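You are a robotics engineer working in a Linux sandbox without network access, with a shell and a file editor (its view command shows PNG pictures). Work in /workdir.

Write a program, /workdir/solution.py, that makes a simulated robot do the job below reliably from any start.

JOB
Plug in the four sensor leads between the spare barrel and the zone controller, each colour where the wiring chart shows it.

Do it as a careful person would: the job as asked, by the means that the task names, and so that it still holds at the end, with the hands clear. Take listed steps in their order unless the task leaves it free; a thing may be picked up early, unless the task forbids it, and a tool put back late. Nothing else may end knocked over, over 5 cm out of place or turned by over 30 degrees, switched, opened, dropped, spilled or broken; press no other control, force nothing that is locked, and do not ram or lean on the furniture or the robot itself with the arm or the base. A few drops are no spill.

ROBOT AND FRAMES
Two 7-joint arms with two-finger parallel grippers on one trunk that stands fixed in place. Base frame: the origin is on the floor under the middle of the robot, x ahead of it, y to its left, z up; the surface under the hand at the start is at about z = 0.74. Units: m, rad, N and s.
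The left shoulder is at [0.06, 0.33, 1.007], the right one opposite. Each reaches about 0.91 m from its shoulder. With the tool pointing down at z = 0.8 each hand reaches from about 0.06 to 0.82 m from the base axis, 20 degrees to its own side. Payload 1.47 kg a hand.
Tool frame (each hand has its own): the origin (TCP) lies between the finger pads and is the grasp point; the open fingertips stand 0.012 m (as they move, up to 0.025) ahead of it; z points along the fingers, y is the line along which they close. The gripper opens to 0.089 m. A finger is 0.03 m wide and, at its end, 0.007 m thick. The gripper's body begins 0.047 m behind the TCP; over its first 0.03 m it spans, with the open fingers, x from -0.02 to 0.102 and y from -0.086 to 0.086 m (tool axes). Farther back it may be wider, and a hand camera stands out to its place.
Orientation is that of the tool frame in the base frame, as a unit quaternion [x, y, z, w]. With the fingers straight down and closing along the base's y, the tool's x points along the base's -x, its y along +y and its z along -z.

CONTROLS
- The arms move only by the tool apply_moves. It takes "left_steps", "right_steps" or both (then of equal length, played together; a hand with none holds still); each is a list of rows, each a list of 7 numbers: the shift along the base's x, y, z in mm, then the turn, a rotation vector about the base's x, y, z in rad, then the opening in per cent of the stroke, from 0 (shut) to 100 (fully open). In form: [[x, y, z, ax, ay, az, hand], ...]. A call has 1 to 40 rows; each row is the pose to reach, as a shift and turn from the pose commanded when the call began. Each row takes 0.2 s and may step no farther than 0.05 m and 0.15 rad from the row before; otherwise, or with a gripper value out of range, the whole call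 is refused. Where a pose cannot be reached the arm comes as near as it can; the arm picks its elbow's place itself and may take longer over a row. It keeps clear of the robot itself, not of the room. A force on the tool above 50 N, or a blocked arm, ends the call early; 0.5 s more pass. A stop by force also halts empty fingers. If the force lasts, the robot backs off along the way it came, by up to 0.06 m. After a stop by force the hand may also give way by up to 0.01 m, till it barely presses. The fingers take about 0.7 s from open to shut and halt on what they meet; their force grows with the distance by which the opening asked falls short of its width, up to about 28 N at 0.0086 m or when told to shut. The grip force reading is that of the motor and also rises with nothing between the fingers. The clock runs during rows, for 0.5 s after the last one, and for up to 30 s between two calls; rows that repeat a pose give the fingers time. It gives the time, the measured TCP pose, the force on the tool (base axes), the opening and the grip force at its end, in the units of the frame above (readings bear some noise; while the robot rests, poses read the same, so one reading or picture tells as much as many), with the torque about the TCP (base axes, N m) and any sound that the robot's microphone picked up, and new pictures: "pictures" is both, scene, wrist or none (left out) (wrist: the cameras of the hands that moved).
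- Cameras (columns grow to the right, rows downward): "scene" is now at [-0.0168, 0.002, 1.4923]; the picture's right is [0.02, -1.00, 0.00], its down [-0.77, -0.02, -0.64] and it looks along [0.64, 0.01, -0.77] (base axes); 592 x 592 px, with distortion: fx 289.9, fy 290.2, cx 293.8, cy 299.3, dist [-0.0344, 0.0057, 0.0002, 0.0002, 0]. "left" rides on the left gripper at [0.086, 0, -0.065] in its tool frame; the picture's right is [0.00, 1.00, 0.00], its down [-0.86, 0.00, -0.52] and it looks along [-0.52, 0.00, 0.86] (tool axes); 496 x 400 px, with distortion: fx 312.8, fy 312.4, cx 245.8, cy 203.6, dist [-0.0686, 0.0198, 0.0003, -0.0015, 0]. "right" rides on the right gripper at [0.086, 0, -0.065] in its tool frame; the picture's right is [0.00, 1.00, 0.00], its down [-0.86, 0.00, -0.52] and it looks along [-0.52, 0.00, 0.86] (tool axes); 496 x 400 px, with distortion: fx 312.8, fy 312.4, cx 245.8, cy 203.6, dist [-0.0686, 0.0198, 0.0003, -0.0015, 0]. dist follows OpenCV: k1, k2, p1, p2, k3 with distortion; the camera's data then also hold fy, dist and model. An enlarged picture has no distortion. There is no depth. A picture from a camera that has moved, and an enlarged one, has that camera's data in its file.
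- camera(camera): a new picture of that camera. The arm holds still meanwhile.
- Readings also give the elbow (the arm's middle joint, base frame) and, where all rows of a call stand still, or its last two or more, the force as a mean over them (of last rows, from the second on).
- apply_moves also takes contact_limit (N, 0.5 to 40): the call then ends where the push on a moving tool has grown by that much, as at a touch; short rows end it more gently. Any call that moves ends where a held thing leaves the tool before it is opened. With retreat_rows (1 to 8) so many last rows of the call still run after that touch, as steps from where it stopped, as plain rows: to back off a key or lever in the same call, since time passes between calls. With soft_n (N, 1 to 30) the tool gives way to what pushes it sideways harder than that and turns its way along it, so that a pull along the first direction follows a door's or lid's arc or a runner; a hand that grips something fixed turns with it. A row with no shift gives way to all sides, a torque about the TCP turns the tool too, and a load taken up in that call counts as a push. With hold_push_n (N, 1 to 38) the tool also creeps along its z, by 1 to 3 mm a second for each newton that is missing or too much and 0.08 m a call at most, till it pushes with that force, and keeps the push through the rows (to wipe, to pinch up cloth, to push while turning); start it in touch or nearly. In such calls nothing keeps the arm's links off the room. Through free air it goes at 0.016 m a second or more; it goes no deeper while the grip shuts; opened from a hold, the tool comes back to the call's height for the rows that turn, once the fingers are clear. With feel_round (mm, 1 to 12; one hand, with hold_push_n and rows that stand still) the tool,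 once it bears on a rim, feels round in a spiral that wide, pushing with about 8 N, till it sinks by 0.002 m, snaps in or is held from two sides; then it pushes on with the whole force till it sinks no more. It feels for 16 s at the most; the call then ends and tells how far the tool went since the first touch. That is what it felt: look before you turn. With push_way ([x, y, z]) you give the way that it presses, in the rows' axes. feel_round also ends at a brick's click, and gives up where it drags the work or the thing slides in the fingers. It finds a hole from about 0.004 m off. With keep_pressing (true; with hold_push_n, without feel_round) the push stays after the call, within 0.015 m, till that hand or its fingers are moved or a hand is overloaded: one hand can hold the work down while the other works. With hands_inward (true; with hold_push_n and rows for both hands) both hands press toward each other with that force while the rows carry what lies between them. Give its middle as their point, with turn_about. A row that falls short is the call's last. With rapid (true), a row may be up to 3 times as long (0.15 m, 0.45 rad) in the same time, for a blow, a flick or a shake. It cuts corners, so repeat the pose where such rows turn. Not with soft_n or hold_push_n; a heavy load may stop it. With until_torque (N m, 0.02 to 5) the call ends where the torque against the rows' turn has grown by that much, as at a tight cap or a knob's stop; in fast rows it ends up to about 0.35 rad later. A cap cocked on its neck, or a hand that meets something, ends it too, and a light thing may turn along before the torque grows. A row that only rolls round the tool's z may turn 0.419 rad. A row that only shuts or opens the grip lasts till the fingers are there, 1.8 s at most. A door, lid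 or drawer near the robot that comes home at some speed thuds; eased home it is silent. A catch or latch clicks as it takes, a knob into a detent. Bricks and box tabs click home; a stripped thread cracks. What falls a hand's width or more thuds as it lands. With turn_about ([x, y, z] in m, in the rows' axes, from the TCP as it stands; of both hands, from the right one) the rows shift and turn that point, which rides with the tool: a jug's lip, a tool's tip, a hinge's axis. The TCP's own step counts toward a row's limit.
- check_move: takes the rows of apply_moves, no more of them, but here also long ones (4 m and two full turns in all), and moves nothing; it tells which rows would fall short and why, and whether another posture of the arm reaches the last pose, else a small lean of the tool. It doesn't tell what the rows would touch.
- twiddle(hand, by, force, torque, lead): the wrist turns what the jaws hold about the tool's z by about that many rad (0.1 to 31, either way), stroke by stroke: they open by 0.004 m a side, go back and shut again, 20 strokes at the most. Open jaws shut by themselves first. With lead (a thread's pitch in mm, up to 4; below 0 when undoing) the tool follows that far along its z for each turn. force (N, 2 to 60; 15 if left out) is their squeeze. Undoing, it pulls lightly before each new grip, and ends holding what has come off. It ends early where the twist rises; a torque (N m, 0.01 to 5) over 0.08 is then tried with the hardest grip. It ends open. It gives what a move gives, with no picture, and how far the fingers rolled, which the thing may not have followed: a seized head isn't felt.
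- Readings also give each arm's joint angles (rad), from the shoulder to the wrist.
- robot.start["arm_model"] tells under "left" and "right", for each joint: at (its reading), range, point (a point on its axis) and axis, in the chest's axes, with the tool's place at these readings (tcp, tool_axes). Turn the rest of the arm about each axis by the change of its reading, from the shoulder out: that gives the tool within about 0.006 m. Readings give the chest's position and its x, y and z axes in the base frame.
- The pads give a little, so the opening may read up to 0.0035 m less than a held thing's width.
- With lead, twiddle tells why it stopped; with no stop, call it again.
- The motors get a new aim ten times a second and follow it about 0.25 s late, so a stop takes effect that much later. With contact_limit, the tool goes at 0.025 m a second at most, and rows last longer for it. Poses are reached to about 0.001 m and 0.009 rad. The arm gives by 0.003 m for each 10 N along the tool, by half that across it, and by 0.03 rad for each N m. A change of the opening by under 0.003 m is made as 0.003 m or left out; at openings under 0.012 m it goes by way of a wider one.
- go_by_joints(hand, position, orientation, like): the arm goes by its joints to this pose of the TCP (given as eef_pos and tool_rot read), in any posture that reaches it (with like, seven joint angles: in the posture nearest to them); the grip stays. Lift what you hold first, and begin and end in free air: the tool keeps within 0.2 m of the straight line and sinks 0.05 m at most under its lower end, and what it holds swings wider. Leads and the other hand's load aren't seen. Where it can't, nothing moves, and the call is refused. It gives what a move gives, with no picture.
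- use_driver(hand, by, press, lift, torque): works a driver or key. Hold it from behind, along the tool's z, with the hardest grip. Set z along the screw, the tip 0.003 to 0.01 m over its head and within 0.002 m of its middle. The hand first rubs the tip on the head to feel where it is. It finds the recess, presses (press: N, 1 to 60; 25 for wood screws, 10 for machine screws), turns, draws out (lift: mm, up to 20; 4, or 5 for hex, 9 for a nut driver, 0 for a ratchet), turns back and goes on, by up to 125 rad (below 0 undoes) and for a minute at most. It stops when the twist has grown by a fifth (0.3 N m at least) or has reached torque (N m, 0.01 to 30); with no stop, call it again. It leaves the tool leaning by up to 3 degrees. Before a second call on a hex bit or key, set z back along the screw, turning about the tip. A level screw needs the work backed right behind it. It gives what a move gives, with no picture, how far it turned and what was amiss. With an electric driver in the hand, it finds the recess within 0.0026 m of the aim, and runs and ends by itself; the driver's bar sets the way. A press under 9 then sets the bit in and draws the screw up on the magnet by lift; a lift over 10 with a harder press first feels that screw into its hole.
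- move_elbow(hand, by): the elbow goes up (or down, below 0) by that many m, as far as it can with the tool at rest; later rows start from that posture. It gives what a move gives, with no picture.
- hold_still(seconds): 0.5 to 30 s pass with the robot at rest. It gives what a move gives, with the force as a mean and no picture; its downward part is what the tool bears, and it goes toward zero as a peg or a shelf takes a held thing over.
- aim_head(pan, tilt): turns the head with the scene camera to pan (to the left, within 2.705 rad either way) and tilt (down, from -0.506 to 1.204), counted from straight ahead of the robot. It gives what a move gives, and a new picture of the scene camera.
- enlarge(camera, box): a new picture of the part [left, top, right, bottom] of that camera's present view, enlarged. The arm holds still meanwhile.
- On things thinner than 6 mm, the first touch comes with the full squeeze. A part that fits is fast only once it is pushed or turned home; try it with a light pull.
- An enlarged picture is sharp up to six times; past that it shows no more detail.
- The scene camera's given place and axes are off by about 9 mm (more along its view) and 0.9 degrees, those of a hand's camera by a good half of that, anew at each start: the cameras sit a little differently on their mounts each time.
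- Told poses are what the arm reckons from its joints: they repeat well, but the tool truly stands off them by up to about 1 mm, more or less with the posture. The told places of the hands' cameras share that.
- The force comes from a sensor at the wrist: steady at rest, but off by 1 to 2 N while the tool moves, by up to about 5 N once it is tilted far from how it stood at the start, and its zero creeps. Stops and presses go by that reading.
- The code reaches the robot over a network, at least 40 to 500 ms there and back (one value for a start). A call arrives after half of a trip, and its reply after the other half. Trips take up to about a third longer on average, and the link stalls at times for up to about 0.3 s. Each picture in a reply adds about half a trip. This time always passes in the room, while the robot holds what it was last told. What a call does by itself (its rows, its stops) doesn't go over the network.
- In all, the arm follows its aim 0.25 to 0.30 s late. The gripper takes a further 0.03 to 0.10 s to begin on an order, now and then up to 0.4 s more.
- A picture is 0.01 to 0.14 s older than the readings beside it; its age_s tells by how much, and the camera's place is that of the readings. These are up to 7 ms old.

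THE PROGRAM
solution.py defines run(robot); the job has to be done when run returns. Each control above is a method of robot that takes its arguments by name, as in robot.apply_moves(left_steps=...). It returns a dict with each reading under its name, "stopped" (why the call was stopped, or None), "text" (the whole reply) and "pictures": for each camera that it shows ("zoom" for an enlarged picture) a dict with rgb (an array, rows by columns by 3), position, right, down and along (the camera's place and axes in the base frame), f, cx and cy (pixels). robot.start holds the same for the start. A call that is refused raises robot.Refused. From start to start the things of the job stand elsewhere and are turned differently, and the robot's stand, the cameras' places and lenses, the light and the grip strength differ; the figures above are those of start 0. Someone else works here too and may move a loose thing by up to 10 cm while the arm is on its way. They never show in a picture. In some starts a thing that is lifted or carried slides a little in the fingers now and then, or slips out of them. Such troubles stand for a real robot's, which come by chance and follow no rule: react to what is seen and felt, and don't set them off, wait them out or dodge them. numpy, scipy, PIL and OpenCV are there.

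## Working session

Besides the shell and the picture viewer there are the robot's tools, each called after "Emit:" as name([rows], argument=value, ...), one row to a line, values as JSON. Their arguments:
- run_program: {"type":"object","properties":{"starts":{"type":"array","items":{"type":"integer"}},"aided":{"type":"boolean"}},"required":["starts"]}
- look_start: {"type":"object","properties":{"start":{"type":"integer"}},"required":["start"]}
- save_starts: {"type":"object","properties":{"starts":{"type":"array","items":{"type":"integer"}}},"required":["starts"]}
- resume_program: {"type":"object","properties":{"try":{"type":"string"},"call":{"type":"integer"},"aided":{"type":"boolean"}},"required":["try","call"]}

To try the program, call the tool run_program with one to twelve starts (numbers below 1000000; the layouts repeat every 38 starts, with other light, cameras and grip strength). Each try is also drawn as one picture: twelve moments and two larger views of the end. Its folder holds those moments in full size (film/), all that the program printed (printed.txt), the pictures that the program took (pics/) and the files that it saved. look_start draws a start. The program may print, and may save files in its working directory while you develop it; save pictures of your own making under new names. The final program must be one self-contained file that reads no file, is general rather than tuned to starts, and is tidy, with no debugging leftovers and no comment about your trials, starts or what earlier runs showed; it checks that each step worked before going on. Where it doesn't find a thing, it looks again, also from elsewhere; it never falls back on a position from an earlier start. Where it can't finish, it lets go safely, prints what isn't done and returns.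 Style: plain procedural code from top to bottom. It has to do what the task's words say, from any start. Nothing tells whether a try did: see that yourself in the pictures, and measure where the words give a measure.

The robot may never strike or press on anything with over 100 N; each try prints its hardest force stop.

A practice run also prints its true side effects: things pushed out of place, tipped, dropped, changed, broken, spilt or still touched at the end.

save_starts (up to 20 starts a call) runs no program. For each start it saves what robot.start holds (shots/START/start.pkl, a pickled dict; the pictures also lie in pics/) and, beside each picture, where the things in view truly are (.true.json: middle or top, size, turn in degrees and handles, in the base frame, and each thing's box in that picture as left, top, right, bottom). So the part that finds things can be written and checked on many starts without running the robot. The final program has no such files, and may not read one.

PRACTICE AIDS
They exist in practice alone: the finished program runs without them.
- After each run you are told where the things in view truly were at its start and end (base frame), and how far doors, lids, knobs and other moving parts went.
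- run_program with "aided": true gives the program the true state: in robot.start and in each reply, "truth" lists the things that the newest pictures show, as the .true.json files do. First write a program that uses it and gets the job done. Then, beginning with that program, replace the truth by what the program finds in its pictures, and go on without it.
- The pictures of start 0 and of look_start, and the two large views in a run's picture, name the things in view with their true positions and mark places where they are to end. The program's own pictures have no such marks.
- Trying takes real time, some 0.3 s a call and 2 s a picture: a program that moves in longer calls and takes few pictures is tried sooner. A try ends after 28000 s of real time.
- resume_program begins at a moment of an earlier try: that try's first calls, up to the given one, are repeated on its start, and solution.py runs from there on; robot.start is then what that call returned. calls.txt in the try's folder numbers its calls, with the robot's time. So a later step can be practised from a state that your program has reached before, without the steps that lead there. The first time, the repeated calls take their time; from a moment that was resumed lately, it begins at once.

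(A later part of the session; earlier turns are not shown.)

```bash
cd /workdir; ls; ls src; wc -l src/*.py; cat build.sh
```

```text
build.sh
pics
runs
shots
solution.py
src
start0
tmp
dev_a.py
dev_b.py
dev_c.py
dev_d.py
dev_s.py
p1_geom.py
p2_fix.py
p3_cal.py
p4_leads.py
p5_move.py
p6_act.py
p7_plan.py
   80 src/dev_a.py
   12 src/dev_b.py
   58 src/dev_c.py
   23 src/dev_d.py
   15 src/dev_s.py
   72 src/p1_geom.py
  135 src/p2_fix.py
   38 src/p3_cal.py
  152 src/p4_leads.py
  171 src/p5_move.py
  382 src/p6_act.py
  251 src/p7_plan.py
 1389 total
cd /workdir/src; cat p?_*.py dev_a.py $1 > ../solution.py
```

```bash
cd /workdir/src; cat p1_geom.py p2_*.py
```

```text
"""Plugs the four sensor leads in between the spare barrel and the zone controller."""
import collections
import itertools

import cv2
import numpy as np
from scipy import ndimage
from scipy.optimize import least_squares, linear_sum_assignment
from scipy.sparse.csgraph import dijkstra
from scipy.spatial.transform import Rotation

BENCH_Z = 0.740
PLUG_Z = BENCH_Z + 0.0065          # axis of a plug that lies on the bench


# ---------------------------------------------------------------- geometry and pictures

def unit(angle):
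    """Level unit vector for a heading in degrees."""
    return np.array([np.cos(np.radians(angle)), np.sin(np.radians(angle)), 0.0])


def wrap(angle):
    return (angle + 180.0) % 360.0 - 180.0


def place(points, poses):
    """Points of a thing (n, 3) at each of its poses (..., [x, y, heading]) in the base frame."""
    poses = np.asarray(poses, float)[..., None, :]
    cos, sin = np.cos(np.radians(poses[..., 2])), np.sin(np.radians(poses[..., 2]))
    x, y, z = np.asarray(points, float).T
    return np.stack([poses[..., 0] + cos * x - sin * y, poses[..., 1] + sin * x + cos * y, z + 0 * cos], -1)


def grid(centre, spans, steps):
    """All combinations of values within spans of centre."""
    axes = [c + s * np.arange(-round(w / s), round(w / s) + 1) for c, w, s in zip(centre, spans, steps)]
    return np.stack(np.meshgrid(*axes, indexing="ij"), -1).reshape(-1, len(axes))


def axes_of(view):
    return np.array([view["right"], view["down"], view["along"]], float)


def project(view, points):
    """Pixels (column, row) of points in a picture."""
    local = (np.asarray(points) - view["position"]) @ axes_of(view).T
    depth = np.maximum(local[..., 2], 1e-3)
    x, y = local[..., 0] / depth, local[..., 1] / depth
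    if view.get("dist") is not None:
        k1, k2, p1, p2, k3 = view["dist"]
        r = x * x + y * y
        gain = 1 + r * (k1 + r * (k2 + r * k3))
        x, y = x * gain + 2 * p1 * x * y + p2 * (r + 2 * x * x), y * gain + p1 * (r + 2 * y * y) + 2 * p2 * x * y
    return np.stack([view["cx"] + view["f"] * x, view["cy"] + view.get("fy", view["f"]) * y], -1)


def sample(image, pixels):
    """Values of a one-channel image at pixels (..., [column, row])."""
    return ndimage.map_coordinates(image, [pixels[..., 1], pixels[..., 0]], order=1, mode="nearest")


def blur(image, sigma):
    return cv2.GaussianBlur(image.astype(np.float32), (0, 0), sigma)


def correlation(values, pattern):
    values = values - values.mean(-1, keepdims=True)
    pattern = pattern - pattern.mean()
    return values @ pattern / (np.linalg.norm(values, axis=-1) * np.linalg.norm(pattern) + 1e-9)


# ---------------------------------------------------------------- barrel, controller and chart
# A fixture's frame: origin on the floor under the middle of its row of sockets, x into the sockets.

SOCKETS = {"barrel": "1234", "controller": "ABCD"}
PITCH = {"barrel": 0.066, "controller": 0.058}
SOCKET_Z = {"barrel": BENCH_Z + 0.062, "controller": BENCH_Z + 0.038}
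HALF_WIDTH = {"barrel": 0.147, "controller": 0.123}
FOOT = {"barrel": 0.026, "controller": 0.0}      # where it begins on the bench, behind the sockets
fixtures = {}    # pose [x, y, heading] of each, once found
station = {}     # the bench's front edge (x) and left end (y), and the wiring that the chart shows
COLOURS = ("red", "yellow", "green", "white")


def socket_points(fixture):
    return np.array([[0.0, (1.5 - k) * PITCH[fixture], SOCKET_Z[fixture]] for k in range(4)])


def fixture_pattern(fixture):
    """Points on the fixture's front and top, and about how bright each is."""
    points, shades = [], []
    for y in np.arange(-HALF_WIDTH[fixture] + 0.003, HALF_WIDTH[fixture], 0.006):
        side = min(abs(y - socket_points(fixture)[:, 1]))
        if fixture == "controller":
            spots = [(0, z, 0.0 if side < 0.024 and 0.074 < z < 0.102 else 0.15) for z in np.arange(0.004, 0.112, 0.008)]
            spots += [(x, 0.125, 1.0 if side < 0.017 and 0.01 < x < 0.038 else 0.8) for x in np.arange(0.004, 0.06, 0.008)]
            spots += [(-0.005, 0.0, 0.3), (-0.012, 0.0, 0.3)]
        else:
            spots = [(0, z, 0.65 if side < 0.02 else 0.2) for z in np.arange(0.05, 0.1, 0.008)]
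            spots += [(x, 0.102, 0.65 if side < 0.006 else 0.95) for x in np.arange(0.004, 0.033, 0.008) if side < 0.02]
            spots += [(0.07, 0.105, 0.1 if abs(y) > 0.132 else 0.55), (0.055, 0.1, 0.1 if abs(y) > 0.132 else 0.55)]
            spots += [(0.02, 0.0, 0.3), (0.012, 0.0, 0.3)]
        points += [[x, y, BENCH_Z + z] for x, z, _ in spots]
        shades += [shade for _, _, shade in spots]
    return np.array(points), np.array(shades)


def find_fixture(view, fixture):
    """Rough pose of a fixture in the head camera's picture, and how well it matches."""
    points, shades = fixture_pattern(fixture)
    grey = blur(view["rgb"].min(2), view["f"] * 0.003)
    pose = [0.58, 0.0, 0.0]
    for spans, steps in (((0.22, 0.45, 0), (0.006, 0.006, 1)), ((0.012, 0.012, 12), (0.002, 0.002, 2))):
        poses = grid(pose, spans, steps)
        scores = np.concatenate([correlation(sample(grey, project(view, place(points, part))), shades) for part in np.array_split(poses, 40)])
        pose = poses[scores.argmax()]
    return pose, scores.max()


def find_sockets(view, fixture, pose):
    """Exact pose of a fixture from its four holes in a hand camera's picture, and how well they match."""
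    radii = np.repeat([0.0009, 0.0023, 0.004, 0.0058], 8)
    turn = np.arange(32) * np.pi / 4 + np.repeat(np.arange(4), 8) * np.pi / 8
    rings = np.stack([0 * radii, radii * np.cos(turn), radii * np.sin(turn)], -1)
    shades = np.repeat([0.3, 1.0, 0.0, 0.0] if fixture == "controller" else [0.0, 0.4, 1.0, 1.0], 8)
    points = (socket_points(fixture)[:, None] + rings).reshape(-1, 3)
    grey, best = blur(view["rgb"].mean(2), 0.6), np.r_[pose, 0.0]
    for spans, steps in (((0.045, 0.04, 4, 0), (0.0015, 0.001, 1, 1)), ((0.004, 0.001, 1, 0.003), (0.0005, 0.0005, 0.25, 0.0005))):
        poses = grid(best, spans, steps)
        scores = np.concatenate([
            correlation(sample(grey, project(view, place(points, part[:, :3]) + part[:, None, 3:] * [0, 0, 1])).reshape(-1, 4, 32),
                        shades).mean(1) for part in np.array_split(poses, 40)])
        best = poses[scores.argmax()]
    return best[:3], scores.max()


def find_edge(view, pose):
    """Where the bench's top ends in front of the controller."""
    x, y = np.meshgrid(np.arange(pose[0] - 0.42, pose[0] - 0.2, 0.002), pose[1] + np.linspace(-0.15, 0.4, 56), indexing="ij")
    light = np.log(sample(blur(view["rgb"][..., 2], 0.7), project(view, np.stack([x, y, BENCH_Z + 0 * x], -1))) + 20)
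    shade = np.percentile(light, 70, axis=1)
    like_top = shade > np.median(shade[-30:]) - 0.25
    return x[np.flatnonzero(np.r_[True, ~like_top[1:-30]]).max(), 0]


def blueness(rgb):
    return np.log((rgb[..., 2] + 4.0) / (rgb[..., 0] + 4.0))


def find_end(view, pose):
    """Where the blue bench ends, left of the barrel, and the table beside it begins."""
    x, y = np.meshgrid(pose[0] - np.linspace(0.1, 0.28, 30), pose[1] + np.arange(0.0, 0.5, 0.002))
    blue = np.median(sample(blueness(view["rgb"]), project(view, np.stack([x, y, BENCH_Z + 0 * x], -1))), 1)
    return y[np.cumsum(blue - np.median(blue[:50]) + 0.2).argmax(), 0]


def glyph_shape(mask):
    x, y, width, height = cv2.boundingRect(mask)
    return blur(cv2.resize(mask[y:y + height, x:x + width].astype(np.float32), (16, 24), interpolation=cv2.INTER_AREA), 1.0).ravel()


def read_glyphs(masks, names):
    """Which of the names each glyph shows; every name occurs once."""
    match = [[correlation(glyph_shape(mask), glyph_shape(cv2.putText(
        np.zeros((140, 140), np.uint8), name, (20, 110), cv2.FONT_HERSHEY_SIMPLEX, 4, 1, 18))) for name in names] for mask in masks]
    rows, columns = linear_sum_assignment(match, maximize=True)
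    return columns, np.array(match)[rows, columns].min()


def read_chart(view, middle):
    """For each colour the socket (0 to 3) on the barrel and on the controller; None if the chart isn't legible."""
    z, y = np.meshgrid(np.arange(0.25, -0.25, -0.001), np.arange(0.35, -0.35, -0.001), indexing="ij")
    pixels = project(view, middle + np.stack([0 * y, y, z], -1)).astype(np.float32)
    sheet = cv2.remap(view["rgb"], pixels, None, cv2.INTER_LINEAR).astype(np.float32)
    light = blur(sheet.max(2), 0.8)
    paper = cv2.morphologyEx(light, cv2.MORPH_CLOSE, np.ones((25, 25)))
    ink = cv2.morphologyEx(np.uint8((light < 0.5 * paper) & (paper > 0.55 * np.percentile(light, 90))), cv2.MORPH_OPEN, np.ones((3, 3)))
    count, labels, boxes, centres = cv2.connectedComponentsWithStats(ink)
    glyphs = []
    for k in range(1, count):
        left, top, width, height = boxes[k, :4]
        around = np.s_[max(top - 5, 0):top + height + 5, max(left - 9, 0):left + width + 9]
        beside = labels[around] != k
        if (22 < height < 48 and 5 < width < height and ink[around][beside].mean() < 0.03
                and np.percentile(light[around][beside], 30) > 0.6 * paper[around].max()):
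            glyphs.append(k)
    columns = [sorted((j for j in glyphs if abs(centres[j, 0] - centres[k, 0]) < 20), key=lambda j: centres[j, 1]) for k in glyphs]
    columns = sorted({tuple(column) for column in columns if len(column) == 4}, key=lambda column: centres[column[0], 0])
    if len(columns) != 2:
        return None
    (digits, digit_match), (letters, letter_match) = [
        read_glyphs([np.uint8(labels == k) for k in column], names) for column, names in zip(columns, SOCKETS.values())]
    bars = []
    for start, end in zip(centres[list(columns[0])], centres[list(columns[1])]):
        line = np.linspace(start, end, 41)[8:-8]
        strips = np.log(np.array([[np.median(sample(sheet[..., c], line + [0, dz])) for c in range(3)] for dz in range(-6, 7)]) + 6)
        strips = strips - np.log(np.median(sheet[light > 0.9 * np.percentile(light, 90)], 0) + 6)
        tints = -np.diff(strips)
        bars.append(tints[np.linalg.norm(tints, axis=1).argmax()])
    wanted = np.array([[1.4, 0.0], [0.2, 1.2], [-1.1, 0.5], [0.0, 0.0]])
    rows = linear_sum_assignment(np.linalg.norm(wanted[:, None] - np.array(bars), axis=2))[1]
    if min(digit_match, letter_match) < 0.3:
        return None
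    return {colour: {"barrel": int(digits[row]), "controller": int(letters[row])} for colour, row in zip(COLOURS, rows)}
```

```bash
cd /workdir/src; cat p3_*.py p4_*.py p5_*.py
```

```text
# ---------------------------------------------------------------- hand cameras

# Edges of a wide open finger: from, to (mm, tool frame) and the way off the finger.
FINGER_EDGES = [((14.9, 52.0, -3.0), (14.9, 51.9, 10.0), (0, 1, 0)), ((14.9, 47.4, 11.9), (14.9, 50.4, 11.9), (0, 0, 1)),
                ((11.0, 44.1, 10.9), (-11.0, 44.2, 10.9), (0, -1, 0)), ((-15.5, 44.9, 7.0), (-15.5, 44.9, -16.0), (0, -1, 0))]


def corrected(view, error):
    """The picture with its camera shifted and turned by a mounting error, given in the camera's axes."""
    axes = axes_of(view)
    right, down, along = Rotation.from_rotvec(error[3:]).as_matrix() @ axes
    return dict(view, position=view["position"] + error[:3] @ axes, right=right, down=down, along=along)


def fit_mount(view):
    """A hand camera's mounting error from a picture of its open fingers (camera's place in the tool frame).
    Also gives how clearly the fingers stand out."""
    rows = [np.array([a + share * (b - a), b - a, off]) * [1, side, 1] / 1000
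            for a, b, off in np.array(FINGER_EDGES) for side in (1, -1) for share in np.linspace(0, 1, 8)]
    points, along, off = np.moveaxis(np.array(rows), 1, 0)
    pixels = project(view, points)
    across = (project(view, points + 0.1 * along) - pixels)[:, ::-1] * [1, -1]
    across *= np.sign(np.sum(across * (project(view, points + off) - pixels), 1))[:, None]
    across /= np.linalg.norm(across, axis=1, keepdims=True)
    grey, shift, roll = blur(view["rgb"].max(2), 0.8), np.zeros(3), 0.0
    for span, step, rolls, gap in ((0.018, 0.001, [0], 3), (0.003, 0.0005, range(-4, 5), 2), (0.0008, 0.0002, (-0.5, 0, 0.5), 1.2)):
        shifts, best = grid(shift, (span,) * 3, (step,) * 3), (-np.inf,)
        for angle in roll + 0.004 * np.array(rolls):
            pixels = project(corrected(view, np.array([0, 0, 0, 0, 0, angle])), points - shifts[:, None])
            inside = sample(grey, pixels - gap * across)
            rise = sample(grey, pixels + gap * across) - inside
            contrast = (rise / (abs(rise) + 60)).mean(1)
            if contrast.max() > best[0]:
                best = contrast.max(), shifts[contrast.argmax()], angle
        clearness, shift, roll = best
    return np.r_[axes_of(view) @ shift, 0, 0, roll], clearness


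# ---------------------------------------------------------------- leads on the bench
# A plug's frame: origin in the middle of its coloured body, x toward the pin.

HUES = {"red": (8, 30, 0.25, 0.8), "yellow": (76, 24, 0.45, 1.0), "green": (140, 35, 0.2, 0.6)}
CELL = 0.001


def patch(xs, ys):
    """Points at plug height, given in millimetres."""
    return np.array([[x / 1000, y / 1000, PLUG_Z] for x in xs for y in ys])


def colour_layers(tint, contrast):
    """How much each cell looks like each lead, from its log colour against the whole bench and against the bench around it."""
    a, b = tint[..., 0] - tint[..., 1], tint[..., 1] - tint[..., 2]
    strength, hue = np.hypot(a, b), np.degrees(np.arctan2(b, a))
    layers = {name: np.clip((strength - low) / (high - low), 0, 1) * (abs(wrap(hue - middle)) < width)
              for name, (middle, width, low, high) in HUES.items()}
    pale = np.minimum((contrast[..., 0] - 0.14) / 0.24, (0.92 * contrast[..., 0] - contrast[..., 2] - 0.04) / 0.07)
    layers["white"] = np.clip(pale, 0, 1) * np.clip((0.7 - strength) / 0.15, 0, 1) * (b > -0.05)
    return {name: ndimage.grey_opening(layer.astype(np.float32), (2, 2)) for name, layer in layers.items()}


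def disc(diameter):
    return cv2.getStructuringElement(cv2.MORPH_ELLIPSE, (diameter, diameter))


def in_frame(points, pose):
    """Level coordinates of points as seen from a pose: ahead, and to the left."""
    offset = np.asarray(points)[..., :2] - pose[:2]
    return offset @ unit(pose[2])[:2], offset @ unit(pose[2] + 90)[:2]


def with_taken(bench):
    """The map with a layer for where anything lies."""
    return dict(bench, taken=np.float32(np.any([bench["other"]] + [bench[colour] > 0.4 for colour in COLOURS], 0)))


def bench_colour(view):
    """The colour that the bench has in this picture, where it is the bluest large thing."""
    rgb = blur(view["rgb"], 2.0)
    lit = rgb[rgb[..., 2] > 45]
    return np.median(lit[blueness(lit) > np.percentile(blueness(lit), 95) - 0.2], 0)


def bench_map(views, low, high):
    """The bench between two corners as seen from straight above, with one layer for each lead."""
    x, y = np.meshgrid(np.arange(low[0], high[0], CELL), np.arange(low[1], high[1], CELL), indexing="ij")
    points = np.stack([x, y, np.full_like(x, PLUG_Z)], -1)
    tint, margin, lit = np.zeros(points.shape, np.float32), np.zeros(x.shape), np.zeros(x.shape, bool)
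    for view in views:
        pixels = project(view, points).astype(np.float32)
        inside = np.minimum(pixels, np.array(view["rgb"].shape[1::-1]) - 1 - pixels).min(-1)
        rgb = cv2.remap(blur(view["rgb"], 0.6), pixels, None, cv2.INTER_LINEAR)
        best = inside > margin
        tint[best] = np.log((rgb[best] + 6) / (bench_colour(view) + 6))
        margin[best], lit[best] = inside[best], rgb[best][:, 2] > 41
    unseen = margin <= 0
    hidden = unseen | (x < station["edge"] - 0.008)
    for fixture, pose in fixtures.items():
        ahead, left = in_frame(points, pose)
        hidden |= (ahead > FOOT[fixture] - 0.006) & (abs(left) < HALF_WIDTH[fixture] + 0.018)
    tint[hidden] = 0
    around = cv2.medianBlur(np.clip(128 + 60 * tint, 0, 255).astype(np.uint8), 49)
    contrast = np.where(hidden[..., None], 0, tint - (around.astype(np.float32) - 128) / 60)
    layers = colour_layers(tint, contrast)
    blue = lit & (tint[..., 2] - tint[..., :2].max(-1) > -0.17)
    foreign = ~blue & ~hidden & (x > station["edge"] + 0.006)
    other = cv2.dilate(cv2.morphologyEx(np.uint8(foreign | unseen), cv2.MORPH_OPEN, disc(41)) & foreign, disc(5)) > 0
    layers["white"][cv2.dilate(np.uint8(other), disc(31)) > 0] = 0
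    layers["yellow"][y > station["end"] - 0.01] = 0
    other &= y < station["end"] - 0.02
    for layer in layers.values():
        bulky = cv2.dilate(cv2.morphologyEx(np.uint8((layer > 0.3) | unseen), cv2.MORPH_OPEN, disc(37)), disc(15)) > 0
        layer[bulky] = 0
    return with_taken({"low": np.array(low[:2]), "points": points, "other": other, "tint": tint,
                       "dark": np.clip((-contrast.max(-1) - 0.2) / 0.5, 0, 1), **layers})


def cells(bench, points):
    """Where points lie in a map, as (column, row)."""
    return ((np.asarray(points)[..., :2] - bench["low"]) / CELL)[..., ::-1]


def layer_at(bench, layer, points, poses):
    """Mean of a map's layer over a patch of points, for each of the patch's poses."""
    return sample(layer, cells(bench, place(points, poses))).mean(-1)


def find_plugs(bench, colour):
    """Plugs of one colour in a map, the clearest first: each as [x, y, heading]."""
    body, dark, thick = blur(bench[colour], 1.5), blur(bench["dark"], 1.0), blur(bench[colour], 3.5)
    cord = cv2.dilate(body, disc(9))
    parts = ((body, patch(range(-12, 13, 3), (-4.5, 0, 4.5)), 1.0),
             (body, patch(range(-12, 13, 4), (-10, 10)), -0.5),
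             (body, patch((-18, 18), (-5, -3, 3, 5)), -0.4),
             (dark, patch((-22, -20, -18), (0,)), 0.5),
             (cord, patch((-38, -34), (0,)), 0.08),
             (cord, patch((34, 38), (0,)), -0.08))
    found = []
    while thick.max() > 0.72 and len(found) < 12:
        row, column = np.unravel_index(thick.argmax(), thick.shape)
        cv2.circle(thick, (int(column), int(row)), 9, 0, -1)
        pose = [*bench["points"][row, column, :2], 0.0]
        for spans, steps in (((0.009, 0.009, 180), (0.003, 0.003, 12)), ((0.003, 0.003, 12), (0.001, 0.001, 3)),
                             ((0.001, 0.001, 3), (0.0005, 0.0005, 1))):
            poses = grid(pose, spans, steps)
            scores = sum(weight * layer_at(bench, layer, points, poses) for layer, points, weight in parts)
            pose = poses[scores.argmax()]
        found.append((scores.max(), pose))
    plugs = []
    for score, pose in sorted(found, key=lambda item: -item[0]):
        if score > 0.8 and all(np.linalg.norm(pose[:2] - other[:2]) > 0.012 for other in plugs):
            plugs.append(pose)
    return np.array(plugs).reshape(-1, 3)


def find_cable(bench, colour):
    """Poses along the middle of a lead's cable, every few millimetres; each heads one way or the other along it.
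    Short bits, such as bright pins, are left out."""
    soft = blur(bench[colour], 2.0)
    slope_x, slope_y = np.gradient(soft)
    across = 0.5 * np.arctan2(blur(2 * slope_x * slope_y, 5.0), blur(slope_x ** 2 - slope_y ** 2, 5.0))
    seen = soft > 0.25
    poses = np.c_[bench["points"][seen][:, :2], np.degrees(across[seen]) + 90]
    middle, left, right, far = [layer_at(bench, soft, patch(xs, ys), poses) for xs, ys in (
        ((0,), (0,)), ((0,), (1,)), ((0,), (-1,)), ((-3, 3), (-6, 6)))]
    line = layer_at(bench, soft, patch(range(-9, 10, 3), (0,)), poses)
    poses = poses[(middle >= left) & (middle >= right) & (far < 0.4 * middle) & (line > 0.2)]
    poses = poses[np.unique(np.floor(poses[:, :2] / 0.004), axis=0, return_index=True)[1]]
    apart = np.linalg.norm(poses[:, None, :2] - poses[:, :2], axis=2)
    return poses[np.all([(abs(apart - length) < 0.007).sum(1) > 1 for length in (0.022, 0.054)], 0)]


def trace(cable, starts):
    """How far each pose of a cable is from the nearest of the starts, along the cable."""
    points = np.r_[starts[:, :2], cable[:, :2]]
    gaps = np.linalg.norm(points[:, None] - points, axis=2)
    return dijkstra(gaps + 4 * np.maximum(gaps - 0.016, 0) + 1e-6, indices=range(len(starts)), min_only=True)[len(starts):]


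def crossings(bench, upper, lower):
    """In how many places the one lead lies on top of the other, which shows on both sides of it."""
    below = blur(bench[lower], 0.8)
    found = (blur(bench[upper], 0.8) > 0.6) & (below < 0.25) & (cv2.dilate(below, disc(21)) > 0.5)
    poses = bench["points"][found][:, None] * [1, 1, 0] + grid((0, 0, 90), (0, 0, 90), (1, 1, 10))
    sides = [[layer_at(bench, below, patch(side * np.array(xs), (0,)), poses) for side in (1, -1)] for xs in ((5, 7, 9), (10, 13, 16))]
    broken = layer_at(bench, below, patch((0,), range(-6, 7)), poses) < 0.1
    found[found] = ((np.min(sides, 1).max(0) > 0.5) & broken).any(1)
    return cv2.connectedComponents(cv2.dilate(np.uint8(found), disc(9)))[0] - 1


# ---------------------------------------------------------------- moving and looking

FIXTURES = {"left": "barrel", "right": "controller"}     # which hand serves which
SIDE = {"left": 1.0, "right": -1.0}
PARKED = {hand: np.array([0.30, 0.46 * side, BENCH_Z + 0.31, 0.0, 6.0]) for hand, side in SIDE.items()}
arms = {}        # for each hand: the commanded pose [x, y, z, yaw, lean], rotation and grip, and its camera's error
head = {}        # the head camera's error, and a wide picture from where it now looks
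latest = {}      # the last readings
snaps = []       # times at which a plug was heard to snap in


def tool_rotation(yaw, lean):
    """Fingers down, camera behind as seen along yaw; lean tips the fingers forward (degrees)."""
    return Rotation.from_euler("ZY", [yaw, 180.0 - lean], degrees=True)


def measured_pose(hand):
    yaw, pitch, _ = (Rotation.from_quat(latest[hand + "_tool_rot"]) * tool_rotation(0, 0).inv()).as_euler("ZYX", degrees=True)
    return np.r_[latest[hand + "_eef_pos"], arms[hand]["pose"][3] + wrap(yaw - arms[hand]["pose"][3]), -pitch]


def take_readings(hand):
    """Goes on from where the hand is measured to be, as the robot does after a stop."""
    arms[hand].update(pose=measured_pose(hand), rotation=Rotation.from_quat(latest[hand + "_tool_rot"]))


def rows_along(hand, poses):
    arm = arms[hand]
    return [[*(1000 * (pose[:3] - arm["pose"][:3])).tolist(),
             *(tool_rotation(*pose[3:]) * arm["rotation"].inv()).as_rotvec().tolist(), float(arm["grip"])] for pose in poses]


def apply_moves(robot, **arguments):
    latest.update(robot.apply_moves(**arguments))
    if "snap" in latest["text"].partition("heard:")[2]:
        snaps.append(latest["time"])


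def move_hands(robot, goals, step=0.035, settle=0, pushing=False, **options):
    """Moves hands in straight lines to their goals, each [x, y, z, yaw, lean]. Tells whether the move ran to its end."""
    starts = np.array([arms[hand]["pose"] for hand in goals])
    ways = np.array(list(goals.values())) - starts
    count = int(max(np.linalg.norm(ways[:, :3], axis=1).max() / step, np.linalg.norm(ways[:, 3:], axis=1).max() / 7.0)) + 1
    shares = np.r_[np.linspace(0, 1, count + 1)[1:], np.ones(settle)]
    for part in np.array_split(shares, max(len(shares) // 40, int(abs(ways[:, 3]).max() // 160)) + 1):
        paths = {hand: start + np.outer(part, way) for hand, start, way in zip(goals, starts, ways)}
        apply_moves(robot, **{hand + "_steps": rows_along(hand, path) for hand, path in paths.items()}, **options)
        cut_short = bool(latest["stopped"]) or "out of reach" in latest["text"]
        for hand, path in paths.items():
            arms[hand].update(pose=path[-1], rotation=tool_rotation(*path[-1, 3:]))
            if cut_short or (not pushing and np.linalg.norm(latest[hand + "_eef_pos"] - path[-1, :3]) > 0.002):
                take_readings(hand)
        if cut_short:
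            return False
    return True


def move(robot, hand, position=None, yaw=None, lean=None, grip=None, **options):
    """Moves one hand; what isn't given stays."""
    arm = arms[hand]
    arm["grip"] = arm["grip"] if grip is None else grip
    goal = [old if new is None else new for old, new in zip((arm["pose"][:3], *arm["pose"][3:]), (position, yaw, lean))]
    return move_hands(robot, {hand: np.hstack(goal)}, **options)


def hand_view(robot, hand):
    return corrected(robot.camera(camera=hand)["pictures"][hand], arms[hand]["error"])


def way_between(start, goal):
    """The two legs from one pose to another. A long turn is over after the first, well away from the goal."""
    share = 1.0 if abs(goal[3] - start[3]) > 90 else 0.55
    return [start + [0.55, 0.55, 0.55, share, 1.0] * (goal - start), goal]


def rehearse(robot, legs):
    """Tells whether the arms can make these moves, each (hand, pose), one after the other. The hands' lean stays."""
    rows, changes = {hand + "_steps": [] for hand in SIDE}, {hand: np.zeros(5) for hand in SIDE}
    for moving, pose in legs:
        changes[moving] = pose - arms[moving]["pose"]
        for hand, change in changes.items():
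            rows[hand + "_steps"].append([*(1000 * change[:3]).tolist(), 0.0, 0.0, float(np.radians(change[3])), arms[hand]["grip"]])
    return "fall short" not in robot.check_move(**rows)["text"]


def park(robot, hands=tuple(SIDE)):
    """Takes the hands up and aside, out of the head camera's way."""
    away = {hand: PARKED[hand] for hand in hands if np.linalg.norm(arms[hand]["pose"][:3] - PARKED[hand][:3]) > 0.005}
    if not away:
        return
    move_hands(robot, {hand: way_between(spot, arms[hand]["pose"])[0] for hand, spot in away.items()}, step=0.025)
    move_hands(robot, away)
    for hand, spot in away.items():
        joints = np.array(latest[hand + "_joint angles"])
        usual = arms[hand].setdefault("parked", joints)
        if np.linalg.norm(arms[hand]["pose"][:3] - spot[:3]) > 0.005 or abs(joints - usual).max() > 0.25:
            move(robot, hand, [*arms[hand]["pose"][:2], spot[2]])
            try:
                latest.update(robot.go_by_joints(hand=hand, position=spot[:3].tolist(), like=usual.tolist(),
                                                 orientation=tool_rotation(*spot[3:]).as_quat().tolist()))
            except robot.Refused:
                move_hands(robot, {hand: spot})
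            else:
                arms[hand]["pose"] = spot
                take_readings(hand)


def calibrate(robot, hand, position):
    """Finds how the hand's camera truly sits, from its open fingers against the bench."""
    move(robot, hand, position, yaw=0.0, lean=0.0, grip=100, settle=4)
    view = robot.camera(camera=hand)["pictures"][hand]
    to_tool = Rotation.from_quat(latest[hand + "_tool_rot"]).inv()
    right, down, along = to_tool.apply(axes_of(view))
    arms[hand]["error"], clearness = fit_mount(
        dict(view, position=to_tool.apply(view["position"] - latest[hand + "_eef_pos"]), right=right, down=down, along=along))
    return clearness


def head_zoom(robot, wide, points):
    """An enlarged picture of the head camera that takes in these points."""
    pixels = np.clip(project(wide, points), 0, np.array(wide["rgb"].shape[1::-1]) - 1)
    box = [int(v) for v in (*pixels.min(0), *pixels.max(0))]
    return corrected(robot.enlarge(camera="scene", box=box)["pictures"]["zoom"], head["error"])


def view_bench(robot):
    """Enlarged pictures of each hand's half of the bench, and the map that they make."""
    face = max(pose[0] for pose in fixtures.values())
    low, high = (station["edge"] - 0.03, fixtures["controller"][1] - 0.30), (face + 0.05, fixtures["barrel"][1] + 0.33)
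    middle = (low[1] + high[1]) / 2
    views = {hand: head_zoom(robot, head["wide"], [[x, y, z] for x, z in ((low[0], PLUG_Z), (high[0], PLUG_Z + 0.03)) for y in ys])
             for hand, ys in (("right", (low[1], middle + 0.01)), ("left", (middle - 0.01, high[1])))}
    return views, bench_map(views.values(), low, high)


def find_station(robot):
    """Finds the barrel and the controller, sets the cameras right and reads the chart. Tells whether all that worked."""
    for pan, tilt in ((0.0, 0.95), (0.2, 0.85), (-0.2, 0.85)):
        park(robot)
        wide = robot.aim_head(pan=pan, tilt=tilt)["pictures"]["scene"]
        rough = {fixture: find_fixture(wide, fixture) for fixture in SOCKETS}
        if min(match for _, match in rough.values()) < 0.6:
            continue
        fixtures.clear()
        for hand, fixture in FIXTURES.items():
            pose = rough[fixture][0]
            for ahead, left in ((-0.24, 0.0), (-0.20, -0.08 * SIDE[hand]), (-0.27, -0.04 * SIDE[hand])):
                if calibrate(robot, hand, place([[ahead, left, BENCH_Z + 0.09]], pose)[0]) > 0.35:
                    break
            for ahead, height in ((-0.107, 0.158), (-0.125, 0.15), (-0.09, 0.17)):
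                move(robot, hand, place([[ahead, 0, BENCH_Z + height]], pose)[0], lean=20.0, settle=4)
                exact, match = find_sockets(hand_view(robot, hand), fixture, pose)
                if match > 0.55:
                    fixtures[fixture] = exact
                    break
            park(robot)
        if len(fixtures) < 2:
            continue
        told, true = [np.array([[*poses[fixture][:2], BENCH_Z + 0.09] for fixture in SOCKETS])
                      for poses in ({name: pose for name, (pose, _) in rough.items()}, fixtures)]
        head["error"] = least_squares(lambda e: np.r_[(project(corrected(wide, e), true) - project(wide, told)).ravel(),
                                                      e / ([0.005] * 3 + [0.01] * 3)], np.zeros(6), x_scale=0.01).x
        head["wide"] = corrected(wide, head["error"])
        station.update(edge=find_edge(head["wide"], fixtures["controller"]), end=find_end(head["wide"], fixtures["barrel"]))
        chart = np.r_[true.mean(0)[:2], BENCH_Z + 0.24] + 0.19 * unit(fixtures["controller"][2])
        station["wiring"] = read_chart(head_zoom(robot, head["wide"], chart + [[0, y, z] for y in (-0.28, 0.28) for z in (-0.2, 0.2)]), chart)
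        if station["wiring"]:
            return True
    return False
```

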